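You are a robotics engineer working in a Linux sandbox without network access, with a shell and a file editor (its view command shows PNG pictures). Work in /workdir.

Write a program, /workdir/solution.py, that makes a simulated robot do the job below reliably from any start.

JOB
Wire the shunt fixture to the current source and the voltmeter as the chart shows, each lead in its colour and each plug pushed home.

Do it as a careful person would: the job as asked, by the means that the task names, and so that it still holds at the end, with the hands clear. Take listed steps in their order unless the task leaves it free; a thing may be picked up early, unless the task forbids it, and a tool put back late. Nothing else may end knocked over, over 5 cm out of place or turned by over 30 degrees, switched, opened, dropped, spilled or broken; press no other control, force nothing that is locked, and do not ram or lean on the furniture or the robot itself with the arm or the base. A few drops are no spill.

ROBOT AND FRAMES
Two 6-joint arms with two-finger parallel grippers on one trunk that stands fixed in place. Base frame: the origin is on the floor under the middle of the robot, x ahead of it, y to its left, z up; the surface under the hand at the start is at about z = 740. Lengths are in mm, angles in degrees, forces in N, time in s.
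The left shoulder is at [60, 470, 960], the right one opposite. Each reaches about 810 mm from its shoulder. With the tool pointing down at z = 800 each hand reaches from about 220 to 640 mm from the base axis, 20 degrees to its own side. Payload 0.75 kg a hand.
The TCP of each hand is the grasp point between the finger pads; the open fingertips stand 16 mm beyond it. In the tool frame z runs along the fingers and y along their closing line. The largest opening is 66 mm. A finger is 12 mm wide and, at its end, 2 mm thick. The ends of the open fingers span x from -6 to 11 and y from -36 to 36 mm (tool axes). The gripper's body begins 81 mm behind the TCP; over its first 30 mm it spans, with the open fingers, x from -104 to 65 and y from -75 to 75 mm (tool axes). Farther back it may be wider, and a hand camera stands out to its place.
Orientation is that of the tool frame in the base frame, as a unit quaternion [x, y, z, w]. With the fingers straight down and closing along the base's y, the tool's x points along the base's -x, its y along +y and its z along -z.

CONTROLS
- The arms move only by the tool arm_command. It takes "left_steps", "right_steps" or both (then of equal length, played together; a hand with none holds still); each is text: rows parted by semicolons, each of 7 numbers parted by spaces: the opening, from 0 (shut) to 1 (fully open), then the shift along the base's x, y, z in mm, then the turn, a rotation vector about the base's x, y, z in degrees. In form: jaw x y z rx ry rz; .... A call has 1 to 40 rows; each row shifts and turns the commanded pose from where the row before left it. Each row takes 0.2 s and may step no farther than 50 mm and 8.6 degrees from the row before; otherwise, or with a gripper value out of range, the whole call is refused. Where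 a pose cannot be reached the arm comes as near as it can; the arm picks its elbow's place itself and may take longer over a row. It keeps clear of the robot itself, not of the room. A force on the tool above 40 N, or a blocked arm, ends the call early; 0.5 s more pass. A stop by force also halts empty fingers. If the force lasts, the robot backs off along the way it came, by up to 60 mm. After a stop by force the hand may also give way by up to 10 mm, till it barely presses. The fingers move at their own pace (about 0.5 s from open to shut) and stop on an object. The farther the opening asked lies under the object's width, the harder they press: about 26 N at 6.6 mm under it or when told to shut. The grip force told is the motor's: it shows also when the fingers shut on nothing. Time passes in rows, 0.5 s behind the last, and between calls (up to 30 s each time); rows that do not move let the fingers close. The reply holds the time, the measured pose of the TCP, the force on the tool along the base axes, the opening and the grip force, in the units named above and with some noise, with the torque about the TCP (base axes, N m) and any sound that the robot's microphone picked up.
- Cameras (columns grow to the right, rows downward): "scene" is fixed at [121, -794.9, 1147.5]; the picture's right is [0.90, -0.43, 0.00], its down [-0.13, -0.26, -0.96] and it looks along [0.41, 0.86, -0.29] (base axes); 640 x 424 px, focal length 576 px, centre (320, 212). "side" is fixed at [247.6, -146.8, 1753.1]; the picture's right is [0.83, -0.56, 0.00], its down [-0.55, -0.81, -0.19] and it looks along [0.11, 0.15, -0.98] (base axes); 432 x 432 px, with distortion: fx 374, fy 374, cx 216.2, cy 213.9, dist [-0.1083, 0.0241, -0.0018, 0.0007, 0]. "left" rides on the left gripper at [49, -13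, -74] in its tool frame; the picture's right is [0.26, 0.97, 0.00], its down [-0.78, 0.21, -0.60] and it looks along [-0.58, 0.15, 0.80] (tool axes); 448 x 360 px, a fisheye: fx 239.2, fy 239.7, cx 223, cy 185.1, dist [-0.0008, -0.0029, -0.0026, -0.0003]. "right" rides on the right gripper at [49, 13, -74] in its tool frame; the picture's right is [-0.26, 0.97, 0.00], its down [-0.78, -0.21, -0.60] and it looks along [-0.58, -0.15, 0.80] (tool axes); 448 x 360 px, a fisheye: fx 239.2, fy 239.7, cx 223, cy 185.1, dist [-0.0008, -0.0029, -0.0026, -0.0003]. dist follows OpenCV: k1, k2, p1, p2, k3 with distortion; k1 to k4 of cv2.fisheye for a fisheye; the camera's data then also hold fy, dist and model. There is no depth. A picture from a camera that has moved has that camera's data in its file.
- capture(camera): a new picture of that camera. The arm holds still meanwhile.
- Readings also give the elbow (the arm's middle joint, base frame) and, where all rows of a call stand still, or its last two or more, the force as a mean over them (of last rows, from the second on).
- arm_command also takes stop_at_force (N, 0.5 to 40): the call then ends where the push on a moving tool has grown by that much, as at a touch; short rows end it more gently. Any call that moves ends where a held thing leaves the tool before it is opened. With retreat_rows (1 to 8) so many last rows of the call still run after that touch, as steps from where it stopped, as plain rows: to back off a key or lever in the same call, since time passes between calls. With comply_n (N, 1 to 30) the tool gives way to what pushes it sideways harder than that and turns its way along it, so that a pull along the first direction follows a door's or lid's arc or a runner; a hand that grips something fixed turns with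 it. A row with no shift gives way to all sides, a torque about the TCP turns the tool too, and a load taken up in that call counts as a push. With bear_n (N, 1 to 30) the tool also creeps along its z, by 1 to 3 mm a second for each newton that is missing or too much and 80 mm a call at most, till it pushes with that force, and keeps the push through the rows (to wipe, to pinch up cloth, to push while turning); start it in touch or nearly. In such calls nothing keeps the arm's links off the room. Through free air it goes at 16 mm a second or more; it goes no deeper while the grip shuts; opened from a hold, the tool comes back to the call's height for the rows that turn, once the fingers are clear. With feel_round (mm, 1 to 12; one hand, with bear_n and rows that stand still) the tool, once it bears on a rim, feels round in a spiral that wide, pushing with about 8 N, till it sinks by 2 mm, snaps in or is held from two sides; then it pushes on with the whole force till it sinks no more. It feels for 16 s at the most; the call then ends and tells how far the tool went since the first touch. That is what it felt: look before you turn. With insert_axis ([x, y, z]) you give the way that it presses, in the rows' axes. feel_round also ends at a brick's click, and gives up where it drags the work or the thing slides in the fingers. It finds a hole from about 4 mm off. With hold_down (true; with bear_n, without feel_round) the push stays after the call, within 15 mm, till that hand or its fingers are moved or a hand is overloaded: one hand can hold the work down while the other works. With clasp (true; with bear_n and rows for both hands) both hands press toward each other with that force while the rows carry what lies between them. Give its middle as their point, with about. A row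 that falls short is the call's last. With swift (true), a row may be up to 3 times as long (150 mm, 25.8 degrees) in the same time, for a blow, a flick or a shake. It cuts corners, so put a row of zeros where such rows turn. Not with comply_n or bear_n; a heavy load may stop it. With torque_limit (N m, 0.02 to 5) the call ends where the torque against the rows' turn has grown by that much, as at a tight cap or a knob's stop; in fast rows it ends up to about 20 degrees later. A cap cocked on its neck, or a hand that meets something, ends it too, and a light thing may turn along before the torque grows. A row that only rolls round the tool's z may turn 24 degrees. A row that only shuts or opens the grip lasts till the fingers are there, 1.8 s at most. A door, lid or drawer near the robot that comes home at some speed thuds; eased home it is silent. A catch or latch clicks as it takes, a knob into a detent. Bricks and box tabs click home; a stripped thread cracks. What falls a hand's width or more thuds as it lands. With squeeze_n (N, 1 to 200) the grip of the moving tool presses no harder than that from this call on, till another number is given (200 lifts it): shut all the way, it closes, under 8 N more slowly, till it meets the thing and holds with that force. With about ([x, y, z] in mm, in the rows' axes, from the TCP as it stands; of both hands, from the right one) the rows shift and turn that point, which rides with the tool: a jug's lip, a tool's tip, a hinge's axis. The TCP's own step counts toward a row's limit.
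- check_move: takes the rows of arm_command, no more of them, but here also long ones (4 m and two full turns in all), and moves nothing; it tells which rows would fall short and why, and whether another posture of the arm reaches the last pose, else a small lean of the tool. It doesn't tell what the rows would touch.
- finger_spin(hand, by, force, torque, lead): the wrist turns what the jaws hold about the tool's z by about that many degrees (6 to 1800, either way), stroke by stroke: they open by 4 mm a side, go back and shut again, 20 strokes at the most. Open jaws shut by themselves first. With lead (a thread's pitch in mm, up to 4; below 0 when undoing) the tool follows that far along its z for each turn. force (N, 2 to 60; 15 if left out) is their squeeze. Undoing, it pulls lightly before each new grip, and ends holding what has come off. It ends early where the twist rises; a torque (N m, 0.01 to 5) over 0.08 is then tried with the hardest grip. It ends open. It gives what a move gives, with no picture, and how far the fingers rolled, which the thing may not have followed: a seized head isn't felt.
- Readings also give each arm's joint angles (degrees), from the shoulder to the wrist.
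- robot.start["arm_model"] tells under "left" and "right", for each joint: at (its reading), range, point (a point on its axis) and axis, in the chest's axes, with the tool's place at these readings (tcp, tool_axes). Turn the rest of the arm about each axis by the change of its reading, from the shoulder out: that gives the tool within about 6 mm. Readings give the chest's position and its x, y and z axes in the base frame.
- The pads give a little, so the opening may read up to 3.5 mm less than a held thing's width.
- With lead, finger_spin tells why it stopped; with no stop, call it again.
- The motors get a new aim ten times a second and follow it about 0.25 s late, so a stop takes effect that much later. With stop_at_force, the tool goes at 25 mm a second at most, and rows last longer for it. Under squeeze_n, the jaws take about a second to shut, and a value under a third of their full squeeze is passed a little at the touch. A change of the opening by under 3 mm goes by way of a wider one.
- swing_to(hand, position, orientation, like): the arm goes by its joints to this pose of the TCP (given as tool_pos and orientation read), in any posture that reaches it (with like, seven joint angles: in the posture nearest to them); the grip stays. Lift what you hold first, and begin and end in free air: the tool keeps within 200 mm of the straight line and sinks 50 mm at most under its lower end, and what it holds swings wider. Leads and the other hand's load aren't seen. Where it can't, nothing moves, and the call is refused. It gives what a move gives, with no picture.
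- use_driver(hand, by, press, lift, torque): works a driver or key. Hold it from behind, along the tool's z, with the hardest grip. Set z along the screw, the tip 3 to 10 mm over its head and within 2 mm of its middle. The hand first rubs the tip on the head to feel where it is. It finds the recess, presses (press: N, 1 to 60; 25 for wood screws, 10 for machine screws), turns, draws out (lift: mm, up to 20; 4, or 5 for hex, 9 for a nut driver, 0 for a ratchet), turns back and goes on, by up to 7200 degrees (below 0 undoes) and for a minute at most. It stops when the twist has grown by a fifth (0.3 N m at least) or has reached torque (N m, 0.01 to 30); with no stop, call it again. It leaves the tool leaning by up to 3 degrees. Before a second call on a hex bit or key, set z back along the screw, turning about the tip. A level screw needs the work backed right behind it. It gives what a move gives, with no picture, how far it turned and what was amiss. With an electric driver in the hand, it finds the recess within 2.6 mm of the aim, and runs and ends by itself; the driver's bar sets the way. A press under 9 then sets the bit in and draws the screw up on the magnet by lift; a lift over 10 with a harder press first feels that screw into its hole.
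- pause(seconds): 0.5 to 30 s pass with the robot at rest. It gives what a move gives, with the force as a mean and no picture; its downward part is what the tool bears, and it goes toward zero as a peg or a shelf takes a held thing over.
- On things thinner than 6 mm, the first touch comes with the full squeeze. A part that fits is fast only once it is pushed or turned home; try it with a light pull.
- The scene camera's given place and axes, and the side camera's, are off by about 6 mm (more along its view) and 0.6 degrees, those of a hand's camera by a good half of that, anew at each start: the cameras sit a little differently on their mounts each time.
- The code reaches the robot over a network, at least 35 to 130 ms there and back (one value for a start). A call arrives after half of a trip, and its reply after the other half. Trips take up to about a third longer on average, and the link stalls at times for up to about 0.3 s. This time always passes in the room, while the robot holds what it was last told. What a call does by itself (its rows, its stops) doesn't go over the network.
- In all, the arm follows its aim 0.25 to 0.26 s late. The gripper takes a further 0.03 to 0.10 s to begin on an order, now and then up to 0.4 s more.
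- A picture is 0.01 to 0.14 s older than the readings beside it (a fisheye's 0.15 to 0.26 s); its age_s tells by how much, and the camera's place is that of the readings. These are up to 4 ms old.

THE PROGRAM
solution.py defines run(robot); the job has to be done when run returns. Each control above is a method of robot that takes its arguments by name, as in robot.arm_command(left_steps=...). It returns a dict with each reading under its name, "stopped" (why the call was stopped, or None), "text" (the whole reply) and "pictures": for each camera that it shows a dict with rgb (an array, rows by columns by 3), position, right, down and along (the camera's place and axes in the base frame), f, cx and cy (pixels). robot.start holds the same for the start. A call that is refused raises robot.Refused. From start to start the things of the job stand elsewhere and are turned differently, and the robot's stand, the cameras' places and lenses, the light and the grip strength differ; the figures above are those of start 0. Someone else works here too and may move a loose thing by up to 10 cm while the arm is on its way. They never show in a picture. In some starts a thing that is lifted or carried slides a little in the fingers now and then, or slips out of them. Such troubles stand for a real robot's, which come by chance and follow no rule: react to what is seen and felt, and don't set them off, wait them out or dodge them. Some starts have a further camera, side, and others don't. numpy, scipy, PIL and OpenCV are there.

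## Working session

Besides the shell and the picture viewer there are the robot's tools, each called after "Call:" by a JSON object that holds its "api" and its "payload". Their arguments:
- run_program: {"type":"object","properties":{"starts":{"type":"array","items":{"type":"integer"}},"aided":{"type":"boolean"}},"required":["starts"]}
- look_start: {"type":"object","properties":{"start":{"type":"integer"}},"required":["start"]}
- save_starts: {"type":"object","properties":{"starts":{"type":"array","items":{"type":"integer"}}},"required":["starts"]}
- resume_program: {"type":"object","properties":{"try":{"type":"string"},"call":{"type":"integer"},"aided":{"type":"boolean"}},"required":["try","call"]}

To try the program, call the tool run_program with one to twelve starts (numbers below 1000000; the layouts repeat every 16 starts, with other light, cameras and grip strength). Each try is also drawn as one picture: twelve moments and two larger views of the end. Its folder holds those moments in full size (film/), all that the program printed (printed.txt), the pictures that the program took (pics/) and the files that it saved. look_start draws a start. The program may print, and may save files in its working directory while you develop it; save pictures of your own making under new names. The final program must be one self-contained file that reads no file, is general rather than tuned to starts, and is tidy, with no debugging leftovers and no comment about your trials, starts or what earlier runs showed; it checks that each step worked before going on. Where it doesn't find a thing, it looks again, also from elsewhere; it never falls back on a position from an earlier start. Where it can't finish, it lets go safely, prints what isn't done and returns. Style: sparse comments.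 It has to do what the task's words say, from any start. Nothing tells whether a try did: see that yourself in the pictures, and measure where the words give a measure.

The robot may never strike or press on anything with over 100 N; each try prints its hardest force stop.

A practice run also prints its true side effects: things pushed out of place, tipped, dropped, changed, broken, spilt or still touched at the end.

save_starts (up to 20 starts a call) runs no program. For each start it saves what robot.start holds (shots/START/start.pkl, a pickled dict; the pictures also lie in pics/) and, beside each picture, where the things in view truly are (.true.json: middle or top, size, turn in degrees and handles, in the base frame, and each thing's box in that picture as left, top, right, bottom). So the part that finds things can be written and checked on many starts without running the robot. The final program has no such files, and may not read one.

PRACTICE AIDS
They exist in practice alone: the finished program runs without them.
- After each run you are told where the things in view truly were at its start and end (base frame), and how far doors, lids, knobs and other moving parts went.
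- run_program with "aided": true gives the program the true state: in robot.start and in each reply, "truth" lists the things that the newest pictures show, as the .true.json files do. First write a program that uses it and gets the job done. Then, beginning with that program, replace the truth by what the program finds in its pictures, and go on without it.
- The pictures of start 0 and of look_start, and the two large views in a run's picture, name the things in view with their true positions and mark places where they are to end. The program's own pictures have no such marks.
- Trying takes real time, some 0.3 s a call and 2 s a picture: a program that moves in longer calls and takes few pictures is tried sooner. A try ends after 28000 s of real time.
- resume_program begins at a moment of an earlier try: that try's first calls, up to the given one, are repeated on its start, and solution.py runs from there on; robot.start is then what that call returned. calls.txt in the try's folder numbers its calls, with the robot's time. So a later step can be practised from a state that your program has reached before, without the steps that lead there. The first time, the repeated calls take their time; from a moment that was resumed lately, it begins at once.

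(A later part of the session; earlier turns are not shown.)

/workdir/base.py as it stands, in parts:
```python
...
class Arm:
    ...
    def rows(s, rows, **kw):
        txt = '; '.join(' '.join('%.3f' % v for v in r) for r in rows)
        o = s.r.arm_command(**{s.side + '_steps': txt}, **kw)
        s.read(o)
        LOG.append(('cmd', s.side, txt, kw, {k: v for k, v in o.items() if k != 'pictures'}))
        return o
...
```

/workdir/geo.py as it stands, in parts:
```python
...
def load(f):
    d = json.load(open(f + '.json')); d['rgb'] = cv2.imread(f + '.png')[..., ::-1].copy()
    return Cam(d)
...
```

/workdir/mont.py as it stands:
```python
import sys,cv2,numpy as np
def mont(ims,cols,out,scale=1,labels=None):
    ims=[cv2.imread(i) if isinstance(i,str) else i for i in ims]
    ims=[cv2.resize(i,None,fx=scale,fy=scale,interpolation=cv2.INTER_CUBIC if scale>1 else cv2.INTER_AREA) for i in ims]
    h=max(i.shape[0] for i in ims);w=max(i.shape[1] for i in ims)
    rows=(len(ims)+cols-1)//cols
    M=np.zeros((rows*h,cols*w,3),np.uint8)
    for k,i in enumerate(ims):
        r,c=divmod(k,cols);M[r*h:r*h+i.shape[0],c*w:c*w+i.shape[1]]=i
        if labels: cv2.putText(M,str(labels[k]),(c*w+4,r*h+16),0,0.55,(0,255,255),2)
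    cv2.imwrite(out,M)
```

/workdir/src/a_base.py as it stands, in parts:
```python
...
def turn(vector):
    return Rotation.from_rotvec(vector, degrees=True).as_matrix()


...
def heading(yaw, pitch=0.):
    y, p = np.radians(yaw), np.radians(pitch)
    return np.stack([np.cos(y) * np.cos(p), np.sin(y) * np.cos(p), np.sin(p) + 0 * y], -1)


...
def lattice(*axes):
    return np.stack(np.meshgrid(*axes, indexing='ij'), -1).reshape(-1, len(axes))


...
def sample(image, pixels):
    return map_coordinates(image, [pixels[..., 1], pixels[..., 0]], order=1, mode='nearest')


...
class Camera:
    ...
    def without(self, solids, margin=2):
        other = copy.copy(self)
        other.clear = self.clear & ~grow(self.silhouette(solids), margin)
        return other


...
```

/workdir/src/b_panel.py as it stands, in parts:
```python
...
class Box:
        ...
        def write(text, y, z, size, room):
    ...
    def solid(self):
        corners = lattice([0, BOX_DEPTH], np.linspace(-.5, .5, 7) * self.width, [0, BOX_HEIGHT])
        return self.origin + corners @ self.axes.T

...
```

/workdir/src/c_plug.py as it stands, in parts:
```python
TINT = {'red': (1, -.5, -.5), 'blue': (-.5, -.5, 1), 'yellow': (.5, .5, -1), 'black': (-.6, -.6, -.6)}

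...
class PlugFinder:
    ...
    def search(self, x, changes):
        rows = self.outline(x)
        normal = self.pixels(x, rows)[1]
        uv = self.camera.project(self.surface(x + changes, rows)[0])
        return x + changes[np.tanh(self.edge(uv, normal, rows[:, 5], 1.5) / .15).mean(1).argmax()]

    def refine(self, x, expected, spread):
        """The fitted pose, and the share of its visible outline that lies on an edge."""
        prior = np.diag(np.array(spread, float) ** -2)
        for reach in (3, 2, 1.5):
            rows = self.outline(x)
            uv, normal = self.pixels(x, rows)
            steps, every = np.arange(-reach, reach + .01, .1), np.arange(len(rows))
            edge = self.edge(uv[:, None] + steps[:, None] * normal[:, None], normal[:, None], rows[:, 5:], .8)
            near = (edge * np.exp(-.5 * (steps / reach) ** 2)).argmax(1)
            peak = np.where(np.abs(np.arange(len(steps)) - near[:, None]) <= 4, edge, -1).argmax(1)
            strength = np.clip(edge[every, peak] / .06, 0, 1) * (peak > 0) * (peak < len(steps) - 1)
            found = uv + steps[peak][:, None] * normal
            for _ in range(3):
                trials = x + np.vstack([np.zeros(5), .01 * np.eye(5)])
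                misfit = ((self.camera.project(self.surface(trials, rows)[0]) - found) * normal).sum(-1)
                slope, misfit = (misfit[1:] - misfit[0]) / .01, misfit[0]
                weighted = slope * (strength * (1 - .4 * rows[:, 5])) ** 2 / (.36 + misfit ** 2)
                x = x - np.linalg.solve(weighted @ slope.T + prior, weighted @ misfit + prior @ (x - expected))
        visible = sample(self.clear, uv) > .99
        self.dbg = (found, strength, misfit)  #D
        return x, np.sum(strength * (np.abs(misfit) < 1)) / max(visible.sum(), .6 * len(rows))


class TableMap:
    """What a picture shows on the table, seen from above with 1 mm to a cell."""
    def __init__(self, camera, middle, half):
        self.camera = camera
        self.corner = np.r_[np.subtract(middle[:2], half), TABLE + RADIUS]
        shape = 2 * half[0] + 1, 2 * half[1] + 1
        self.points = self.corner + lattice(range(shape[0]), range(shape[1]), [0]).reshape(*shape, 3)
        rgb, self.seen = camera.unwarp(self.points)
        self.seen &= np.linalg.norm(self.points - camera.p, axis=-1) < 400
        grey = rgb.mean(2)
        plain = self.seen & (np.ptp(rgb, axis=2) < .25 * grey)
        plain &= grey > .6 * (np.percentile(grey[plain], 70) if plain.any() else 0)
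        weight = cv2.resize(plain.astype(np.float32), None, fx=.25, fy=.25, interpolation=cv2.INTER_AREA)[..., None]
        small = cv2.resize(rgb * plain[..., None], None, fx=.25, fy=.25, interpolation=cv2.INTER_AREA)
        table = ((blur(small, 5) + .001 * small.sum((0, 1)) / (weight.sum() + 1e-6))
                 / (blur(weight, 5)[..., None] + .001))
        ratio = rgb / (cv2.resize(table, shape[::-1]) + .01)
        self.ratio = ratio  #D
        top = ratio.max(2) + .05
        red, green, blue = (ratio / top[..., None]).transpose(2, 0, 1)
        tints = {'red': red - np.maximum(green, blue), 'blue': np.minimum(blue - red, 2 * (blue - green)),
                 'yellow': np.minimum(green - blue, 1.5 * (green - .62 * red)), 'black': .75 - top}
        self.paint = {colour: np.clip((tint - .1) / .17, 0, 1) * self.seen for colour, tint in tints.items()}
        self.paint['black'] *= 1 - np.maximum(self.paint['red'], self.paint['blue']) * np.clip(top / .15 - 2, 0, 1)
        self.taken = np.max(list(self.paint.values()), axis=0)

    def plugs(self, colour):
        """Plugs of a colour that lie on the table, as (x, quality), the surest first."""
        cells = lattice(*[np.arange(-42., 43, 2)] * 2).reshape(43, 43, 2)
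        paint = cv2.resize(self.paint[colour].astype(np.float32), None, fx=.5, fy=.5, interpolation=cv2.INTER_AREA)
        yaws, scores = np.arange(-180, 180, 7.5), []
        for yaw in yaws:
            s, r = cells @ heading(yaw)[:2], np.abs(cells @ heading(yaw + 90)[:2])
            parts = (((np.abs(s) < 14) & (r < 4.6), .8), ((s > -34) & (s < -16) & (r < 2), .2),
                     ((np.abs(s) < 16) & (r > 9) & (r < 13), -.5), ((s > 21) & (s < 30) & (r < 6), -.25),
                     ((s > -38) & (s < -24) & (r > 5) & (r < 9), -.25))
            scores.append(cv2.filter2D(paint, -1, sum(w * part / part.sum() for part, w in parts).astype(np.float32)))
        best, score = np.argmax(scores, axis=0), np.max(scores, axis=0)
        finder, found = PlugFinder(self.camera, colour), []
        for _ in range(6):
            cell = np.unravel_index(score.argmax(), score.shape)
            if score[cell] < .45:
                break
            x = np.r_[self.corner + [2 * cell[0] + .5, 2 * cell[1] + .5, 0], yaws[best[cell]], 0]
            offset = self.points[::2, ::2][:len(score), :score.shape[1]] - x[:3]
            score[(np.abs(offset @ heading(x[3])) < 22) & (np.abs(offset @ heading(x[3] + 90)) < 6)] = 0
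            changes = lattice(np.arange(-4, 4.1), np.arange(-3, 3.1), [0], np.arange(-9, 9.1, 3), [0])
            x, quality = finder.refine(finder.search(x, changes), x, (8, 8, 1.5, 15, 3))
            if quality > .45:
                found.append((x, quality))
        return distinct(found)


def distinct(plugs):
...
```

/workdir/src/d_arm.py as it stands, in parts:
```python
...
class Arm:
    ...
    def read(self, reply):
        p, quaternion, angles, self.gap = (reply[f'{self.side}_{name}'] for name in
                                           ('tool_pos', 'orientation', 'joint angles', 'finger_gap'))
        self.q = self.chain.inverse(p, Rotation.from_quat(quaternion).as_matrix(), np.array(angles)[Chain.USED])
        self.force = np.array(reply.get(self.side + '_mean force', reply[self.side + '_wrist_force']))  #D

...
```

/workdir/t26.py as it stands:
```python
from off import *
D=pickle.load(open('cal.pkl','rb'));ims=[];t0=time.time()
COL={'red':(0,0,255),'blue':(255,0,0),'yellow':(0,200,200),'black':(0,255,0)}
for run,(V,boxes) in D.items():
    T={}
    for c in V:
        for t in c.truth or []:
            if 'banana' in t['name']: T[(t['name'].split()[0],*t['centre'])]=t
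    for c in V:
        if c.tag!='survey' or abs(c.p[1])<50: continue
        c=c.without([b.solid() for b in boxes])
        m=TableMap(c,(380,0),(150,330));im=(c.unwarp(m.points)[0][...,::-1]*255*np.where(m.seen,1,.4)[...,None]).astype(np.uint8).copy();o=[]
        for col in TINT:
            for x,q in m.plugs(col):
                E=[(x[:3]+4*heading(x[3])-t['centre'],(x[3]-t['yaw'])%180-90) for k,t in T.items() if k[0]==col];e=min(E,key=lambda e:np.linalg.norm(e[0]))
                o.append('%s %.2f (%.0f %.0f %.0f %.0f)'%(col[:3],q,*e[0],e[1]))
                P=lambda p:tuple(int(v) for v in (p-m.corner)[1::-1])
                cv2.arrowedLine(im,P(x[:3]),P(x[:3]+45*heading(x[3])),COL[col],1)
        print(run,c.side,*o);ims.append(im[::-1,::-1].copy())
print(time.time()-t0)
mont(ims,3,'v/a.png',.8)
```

```bash
cd /workdir; python3 - <<'E'
s=open('src/c_plug.py').read()
a=s.index("        self.ratio = ratio  #D");b=s.index("    def plugs(self, colour):")
s=s[:a]+"""        red, green, blue = (ratio / (ratio.max(2, keepdims=True) + .05)).transpose(2, 0, 1)
        tints = {'red': red - np.maximum(green, blue) - .18, 'blue': np.minimum(blue - red, 1.5 * (blue - green)) - .26,
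                 'yellow': np.minimum(green - blue, 1.5 * (green - .62 * red)) - .15, 'black': .68 - ratio[..., 0]}
        self.paint = {colour: np.clip(tint / .16, 0, 1) * self.seen for colour, tint in tints.items()}
        self.paint['black'] *= np.clip((.95 - ratio.max(2)) / .2, 0, 1)
        self.taken = np.max(list(self.paint.values()), axis=0)

"""+s[b:]
s=s.replace("'black': (-.6, -.6, -.6)","'black': (-1, -.5, -.3)")
s=s.replace("""            changes = lattice(np.arange(-4, 4.1), np.arange(-3, 3.1), [0], np.arange(-9, 9.1, 3), [0])
            x, quality = finder.refine(finder.search(x, changes), x, (8, 8, 1.5, 15, 3))
            if quality > .45:
                found.append((x, quality))
        return distinct(found)
""","""            x, quality = max((finder.lying(x + [0, 0, 0, flip, 0]) for flip in (0, 180)), key=lambda fit: fit[1])
            if quality > .55:
                found.append((x, quality))
        return distinct(found)
""")
s=s.replace("""    def refine(self, x, expected, spread):""","""    def lying(self, x):
        changes = lattice(np.arange(-9, 9.1), np.arange(-3, 3.1), [0], np.arange(-9, 9.1, 3), [0])
        changes[:, :3] = changes[:, :3] @ turn([0, 0, -x[3]])
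        x, quality = self.refine(self.search(x, changes), x, (8, 8, 1, 15, 3))
        x[3] = (x[3] + 180) % 360 - 180
        return x, quality

    def refine(self, x, expected, spread):""")
open('src/c_plug.py','w').write(s)
E
python3 t26.py
```

```text
008_start1 left red 0.97 (5 -5 -0 -5) red 0.96 (6 -5 -1 -4) blu 1.00 (7 -3 -1 -3) blu 0.90 (6 -4 -1 -2) bla 0.93 (7 -2 -0 1) bla 0.92 (7 -3 -1 -1)
008_start1 right red 0.96 (7 -3 -1 3) red 0.85 (6 -4 -1 1) blu 0.87 (6 -1 -0 2) blu 0.76 (6 -1 -0 4) yel 0.93 (5 -4 -0 -1) bla 0.70 (-75 -471 -0 -39) bla 0.67 (38 -483 -0 -33) bla 0.62 (57 -483 0 -44) bla 0.61 (-27 -137 -0 1)
008_start2 left red 0.97 (5 4 -1 -3) red 0.64 (-29 4 0 -2) blu 0.99 (3 5 -1 -0) blu 0.98 (3 3 -2 -0) bla 0.92 (-1 6 -0 1) bla 0.92 (-0 5 -0 0) bla 0.72 (62 79 0 -22)
008_start2 right red 0.97 (7 4 -1 2) red 0.92 (6 5 -1 3) blu 0.93 (3 7 -0 5) blu 0.87 (3 6 -1 5) yel 0.98 (9 1 -0 -1) yel 0.91 (8 2 -0 0) bla 0.77 (-95 -476 0 -22) bla 0.68 (-30 -122 -0 -39) bla 0.67 (-28 -94 -0 -13) bla 0.64 (13 -483 0 -17) bla 0.62 (64 -490 0 -26)
008_start4 left red 0.95 (12 1 -1 -3) red 0.94 (13 1 -0 -5) red 0.59 (-140 413 -0 15) red 0.59 (-31 26 0 5) blu 0.93 (12 1 -2 1) blu 0.91 (12 2 -1 -2) bla 0.97 (12 2 -1 0) bla 0.87 (11 2 -1 1) bla 0.63 (-66 -71 -0 24) bla 0.58 (-29 -114 -0 28)
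008_start4 right red 0.98 (14 2 -1 3) red 0.92 (14 1 -1 1) blu 0.97 (13 4 -2 1) blu 0.95 (13 4 -0 0) yel 0.97 (14 1 -0 -1) yel 0.97 (13 0 -0 -2) bla 0.89 (13 2 -0 5) bla 0.76 (8 -4 -1 5) bla 0.56 (-75 -82 -0 16)
008_start6 left red 0.91 (-1 2 -1 -2) red 0.70 (-2 3 -0 -1) blu 1.00 (-3 3 -1 -2) blu 0.88 (-3 3 -1 -1) bla 0.97 (-4 3 -2 1) bla 0.76 (-4 2 0 3)
008_start6 right red 0.94 (-1 5 -1 3) red 0.94 (0 4 -2 3) blu 0.97 (-1 6 -1 5) blu 0.93 (-2 7 -1 7) yel 0.96 (1 1 -1 -1) yel 0.93 (1 2 -1 0) bla 0.76 (2 -410 0 -4) bla 0.75 (77 -58 -0 1) bla 0.70 (62 -8 -0 -1) bla 0.70 (72 -416 0 -2) bla 0.64 (155 -424 -0 -13)
008_start9 left red 0.91 (-0 1 -1 -3) red 0.77 (-17 2 -0 -11) blu 1.00 (-0 2 -1 -1) blu 0.91 (-0 1 -1 -2) bla 0.83 (-1 2 -1 1) bla 0.75 (-1 2 -1 1)
008_start9 right red 0.95 (0 3 -1 2) red 0.94 (-0 3 -1 0) blu 0.94 (1 5 -1 7) blu 0.91 (1 4 -1 6) yel 0.99 (-1 2 -0 -3) yel 0.93 (-0 2 -1 -3) bla 0.75 (-12 -422 0 15) bla 0.73 (61 -28 -0 26) bla 0.68 (75 -74 -1 18) bla 0.67 (62 -430 0 15)
008_start12 left red 0.95 (0 -4 -1 -8) red 0.94 (0 -4 -1 -5) red 0.61 (-57 6 0 -5) blu 0.98 (2 -4 -2 -4) blu 0.98 (2 -3 -1 -4) yel 0.63 (113 436 0 56) bla 0.93 (2 -2 -0 -1) bla 0.90 (1 -2 -0 -1)
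008_start12 right red 0.97 (1 -3 -1 1) red 0.93 (1 -3 -1 3) blu 0.93 (2 -1 -2 4) blu 0.92 (0 -2 -0 2) blu 0.58 (-46 -3 -1 10) yel 0.94 (-0 -4 -1 -1) yel 0.91 (-1 -4 -1 -1) yel 0.56 (-40 -0 -0 -1) bla 0.71 (-88 -149 -0 -16) bla 0.70 (22 -484 -0 -38) bla 0.68 (-23 -144 -0 -9) bla 0.63 (-78 -475 -0 -30)
61.09932541847229
```

```bash
cd /workdir; python3 - <<'E'
s=open('src/c_plug.py').read()
s=s.replace("""        visible = sample(self.clear, uv) > .99
        self.dbg = (found, strength, misfit)  #D
        return x, np.sum(strength * (np.abs(misfit) < 1)) / max(visible.sum(), .6 * len(rows))
""","""        visible, good = sample(self.clear, uv) > .99, strength * (np.abs(misfit) < 1)
        self.dbg = (found, strength, misfit)  #D
        part = np.where(rows[:, 3] != 0, 0, np.where(rows[:, 1] == RADIUS, 1, 2))
        worst = min(good[part == k].sum() / max((visible & (part == k)).sum(), 6) for k in range(3))
        return x, (worst + good.sum() / max(visible.sum(), .6 * len(rows))) / 2
""")
s=s.replace("changes = lattice(np.arange(-9, 9.1), np.arange(-3, 3.1), [0], np.arange(-9, 9.1, 3), [0])","changes = lattice(np.arange(-9, 9.1, 1.5), np.arange(-3, 3.1), [0], np.arange(-8, 8.1, 4), [0])")
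s=s.replace("if quality > .55:","if quality > .5:")
open('src/c_plug.py','w').write(s)
E
python3 t26.py | sed 's/008_start//'
```

```text
1 left red 0.95 (6 -5 -1 -4) red 0.94 (5 -5 -0 -4) blu 1.00 (7 -3 -1 -3) blu 0.81 (6 -3 -1 -1) bla 0.90 (7 -2 -0 1) bla 0.89 (7 -3 -1 -1)
1 right red 0.94 (7 -3 -1 3) red 0.78 (6 -4 -1 1) blu 0.79 (6 -1 -0 2) blu 0.68 (6 -1 -0 4) yel 0.91 (5 -4 -0 -1) bla 0.66 (38 -483 -0 -33) bla 0.56 (74 -489 -0 -47) bla 0.55 (-46 -474 -0 -29)
2 left red 0.95 (5 4 -1 -3) red 0.55 (-28 4 0 -2) blu 0.99 (3 3 -2 -0) blu 0.97 (3 5 -1 -0) bla 0.88 (-1 6 -0 2) bla 0.88 (-0 5 -0 0) bla 0.65 (62 79 0 -22)
2 right red 0.94 (7 4 -1 2) red 0.89 (6 5 -1 3) blu 0.88 (3 7 -0 5) blu 0.78 (3 6 -1 5) yel 0.97 (9 1 -0 -1) yel 0.91 (8 2 -0 0) bla 0.65 (63 -490 0 -25) bla 0.63 (13 -483 0 -17) bla 0.59 (-31 -95 -0 -16) bla 0.57 (-46 -118 -0 -38) bla 0.55 (-90 -476 0 -23)
4 left red 0.93 (12 1 -1 -3) red 0.90 (13 1 -0 -5) red 0.55 (-141 413 -0 14) red 0.51 (-30 27 0 6) blu 0.91 (12 1 -2 1) blu 0.88 (12 2 -1 -2) bla 0.94 (12 2 -1 0) bla 0.76 (11 2 -1 1) bla 0.54 (-67 -71 -0 24) bla 0.52 (-29 -114 -0 28)
4 right red 0.97 (14 1 -1 3) red 0.88 (14 1 -1 1) blu 0.97 (13 4 -2 1) blu 0.93 (13 4 -0 0) yel 0.96 (14 1 -0 -1) yel 0.94 (13 0 -0 -2) bla 0.84 (13 2 -0 5) bla 0.74 (8 -4 -1 5) bla 0.53 (-76 -82 -0 15)
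6 left red 0.88 (-1 2 -1 -2) red 0.62 (-2 3 -0 -2) blu 1.00 (-3 3 -1 -2) blu 0.82 (-3 3 -1 -1) bla 0.94 (-4 3 -2 1) bla 0.71 (-4 2 0 3)
6 right red 0.89 (-1 5 -1 3) red 0.89 (0 4 -2 3) blu 0.94 (-1 6 -1 5) blu 0.87 (-1 7 -1 7) yel 0.91 (1 1 -1 -1) yel 0.90 (1 2 -1 0) bla 0.67 (76 -57 -0 1) bla 0.62 (2 -410 -0 -3) bla 0.62 (72 -417 0 -1) bla 0.62 (82 -10 -0 -1) bla 0.59 (155 -424 -0 -13)
9 left red 0.86 (-0 0 -1 -4) red 0.54 (-16 2 -0 -13) blu 1.00 (-0 2 -1 -1) blu 0.86 (-0 1 -1 -2) bla 0.74 (-1 2 -1 1) bla 0.56 (-1 2 -1 1)
9 right red 0.93 (0 3 -1 2) red 0.90 (-0 3 -1 0) blu 0.89 (1 5 -1 7) blu 0.87 (1 4 -1 6) yel 0.97 (-1 2 -0 -3) yel 0.91 (-0 2 -1 -3) bla 0.73 (-4 -423 -0 15) bla 0.62 (67 -73 0 18) bla 0.60 (67 -26 -0 25) bla 0.56 (54 -428 -0 13)
12 left red 0.99 (2 -5 -1 -15) red 0.91 (0 -4 -1 -5) blu 0.97 (2 -4 -2 -4) blu 0.97 (2 -3 -1 -4) bla 0.87 (1 -2 -0 -1) bla 0.86 (2 -2 -0 -1)
12 right red 0.90 (1 -3 -1 3) red 0.89 (1 -3 -1 1) blu 0.89 (0 -2 -0 2) blu 0.89 (2 -1 -2 4) yel 0.89 (-0 -4 -1 -1) yel 0.88 (-1 -4 -1 -1) bla 0.64 (22 -484 -0 -39) bla 0.64 (-11 -140 -1 -22) bla 0.61 (-88 -149 -0 -17)
38.29451036453247
```

```bash
cd /workdir; cat > t29.py <<'E'
from off import *
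D=pickle.load(open('cal.pkl','rb'));R=[]
for run,(V,boxes) in D.items():
    T={}
    for c in V:
        for t in c.truth or []:
            if 'banana' in t['name']: T[(t['name'].split()[0],*t['centre'])]=t
    for c in V:
        if c.tag!='survey' : continue
        c=c.without([b.solid() for b in boxes])
        m=TableMap(c,(380,0),(150,330))
        for col in TINT:
            for x,q in m.plugs(col):
                e=min(np.linalg.norm(x[:3]+4*heading(x[3])-t['centre']) for k,t in T.items() if k[0]==col)
                o=(m.points-x[:3])@turn([0,0,x[3]]);s,r=o[...,0],abs(o[...,1]);p=m.paint[col]
                f=[p[k&m.seen].mean() if (k&m.seen).any() else -1 for k in((abs(s)<14)&(r<5),(s>21)&(s<34)&(r<6),(abs(s)<16)&(r>9)&(r<13),(s>-34)&(s<-16)&(r<2),(s>-38)&(s<-24)&(r>5)&(r<9))]
                R.append((e<16.5,TINT[col]==TINT['black'],q,*f,m.seen[(abs(s)<30)&(r<8)].mean()))
R=np.array(R,float)
for b in (0,1):
  print('true',b);print(np.percentile(R[(R[:,0]>0)&(R[:,1]==b),2:],[0,5,25,50,75,95,100],axis=0))
print(R[R[:,0]==0,1:])
E
python3 t29.py
```

```text
true 0
[[ 0.54  0.79 -1.    0.   -1.   -1.    0.53]
 [ 0.79  0.98  0.    0.    0.97  0.    0.91]
 [ 0.88  1.    0.    0.    0.99  0.    1.  ]
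 [ 0.91  1.    0.    0.    1.    0.    1.  ]
 [ 0.95  1.    0.    0.05  1.    0.    1.  ]
 [ 0.99  1.    0.01  0.35  1.    0.06  1.  ]
 [ 1.01  1.    0.19  0.44  1.    0.19  1.  ]]
true 1
[[ 0.52  0.61 -1.    0.   -1.   -1.    0.53]
 [ 0.62  0.91  0.    0.    0.78 -1.    0.74]
 [ 0.78  0.98  0.01  0.    0.98  0.    1.  ]
 [ 0.85  0.99  0.03  0.02  1.    0.04  1.  ]
 [ 0.88  1.    0.07  0.11  1.    0.09  1.  ]
 [ 0.92  1.    0.15  0.35  1.    0.13  1.  ]
 [ 0.94  1.    0.24  0.39  1.    0.14  1.  ]]
[[ 1.    0.66  1.    0.78  0.07  1.    1.    1.  ]
 [ 1.    0.56  1.   -1.    0.15  1.    0.14  1.  ]
 [ 1.    0.55  1.    0.89  0.07  1.    0.48  1.  ]
 [ 1.    0.57  0.78  0.46  0.    1.    0.57  0.99]
 [ 0.    0.55  0.4   0.75  0.12 -1.   -1.    0.68]
 [ 1.    0.65  0.61 -1.    0.12  0.48  0.    0.51]
 [ 1.    0.65  0.72  1.    0.    0.96  0.4   0.94]
 [ 1.    0.63  0.99  0.67  0.1   1.    0.51  1.  ]
 [ 1.    0.59  0.57  0.21  0.03  0.64  0.02  1.  ]
 [ 1.    0.57  0.81  0.35  0.    0.56  0.13  0.99]
 [ 1.    0.55  1.    0.62  0.1   1.    0.78  0.87]
 [ 1.    0.65  1.   -1.    0.87 -1.   -1.    0.13]
 [ 0.    0.55  1.   -1.    0.16  0.65  0.13  0.72]
 [ 0.    0.51  0.37  0.38  0.    0.61  0.    1.  ]
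 [ 1.    0.54  0.49  0.09  0.    0.24  0.    0.93]
 [ 1.    0.52  0.27  0.29  0.    0.3   0.    1.  ]
 [ 1.    0.53  0.44 -1.    0.    0.72  0.    0.58]
 [ 0.    0.52  0.94  0.1   0.38  0.17  0.    0.97]
 [ 1.    0.63  0.7   0.59  0.    1.    0.73  0.95]
 [ 1.    0.67  0.67  0.3   0.    0.77  0.    1.  ]
 [ 1.    0.62  1.    1.    0.08  1.    0.7   0.86]
 [ 1.    0.62  1.    1.    0.01  1.    0.17  1.  ]
 [ 1.    0.62  0.61  0.21  0.04  0.87  0.    1.  ]
 [ 1.    0.59  0.93  0.56  0.    1.   -1.    0.93]
 [ 1.    0.65  1.   -1.    0.49  1.    0.31  0.54]
 [ 1.    0.64  0.46  0.16  0.    0.55  0.    1.  ]
 [ 1.    0.52  0.45  0.77  0.    0.7   0.    0.94]
 [ 1.    0.73  0.98  0.93  0.    1.    0.14  1.  ]
 [ 1.    0.62  0.56  0.29  0.01  0.44  0.    1.  ]
 [ 1.    0.6   0.66  0.09  0.02  0.23  0.01  0.94]
 [ 1.    0.56  0.96  0.84  0.    1.    0.18  1.  ]
 [ 1.    0.62  1.    0.83  0.04  1.    0.71  0.94]
 [ 1.    0.56  0.99  0.72  0.37  1.    0.48  0.79]
 [ 1.    0.54  1.    1.    0.04  1.    0.58  1.  ]
 [ 1.    0.55  0.77  1.    0.    0.95  0.    1.  ]
 [ 1.    0.64  0.94  0.75  0.   -1.   -1.    0.96]
 [ 1.    0.64  0.59  0.1   0.01  0.69  0.03  1.  ]
 [ 1.    0.61  0.55 -1.    0.    0.85  0.11  0.7 ]
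 [ 1.    0.58  1.   -1.    0.55  1.    0.65  0.59]]
```

```bash
cd /workdir; python3 - <<'E'
s=open('src/c_plug.py').read()
s=s.replace("""            if quality > .5:
                found.append((x, quality))
        return distinct(found)
""","""            quality *= self.likeness(x, colour)
            if quality > .42:
                found.append((x, quality))
        return distinct(found)

    def around(self, x):
        \"\"\"Each cell's place along and across a plug.\"\"\"
        return ((self.points - x[:3]) @ turn(UP * x[3])).transpose(2, 0, 1)[:2]

    def likeness(self, x, colour):
        s, r = self.around(x)
        body, ahead = (np.abs(s) < 14) & (np.abs(r) < 5), (s > 21) & (s < 34) & (np.abs(r) < 6)
        if not body.any() or not ahead.any():
            return 0.
        paint = self.paint[colour]
        return paint[body].mean() * (1 - .6 * np.where(self.seen, paint, .4)[ahead].mean())
""")
open('src/c_plug.py','w').write(s)
import cv2
from mont import mont
a=cv2.imread('start0/pics/000_scene.png');print(a.shape)
import glob
f=sorted(glob.glob('runs/007_start0/film/*'));print(f)
mont([f[-3],f[-1]],2,'v/a.png',1)
E
```

```text
(424, 640, 3)
['runs/007_start0/film/00_0s.png', 'runs/007_start0/film/01_6s.png', 'runs/007_start0/film/02_11s.png', 'runs/007_start0/film/03_22s.png', 'runs/007_start0/film/04_28s.png', 'runs/007_start0/film/05_33s.png', 'runs/007_start0/film/06_39s.png', 'runs/007_start0/film/07_45s.png', 'runs/007_start0/film/08_50s.png', 'runs/007_start0/film/09_63s.png', 'runs/007_start0/film/10_68s.png', 'runs/007_start0/film/11_68s.png']
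```

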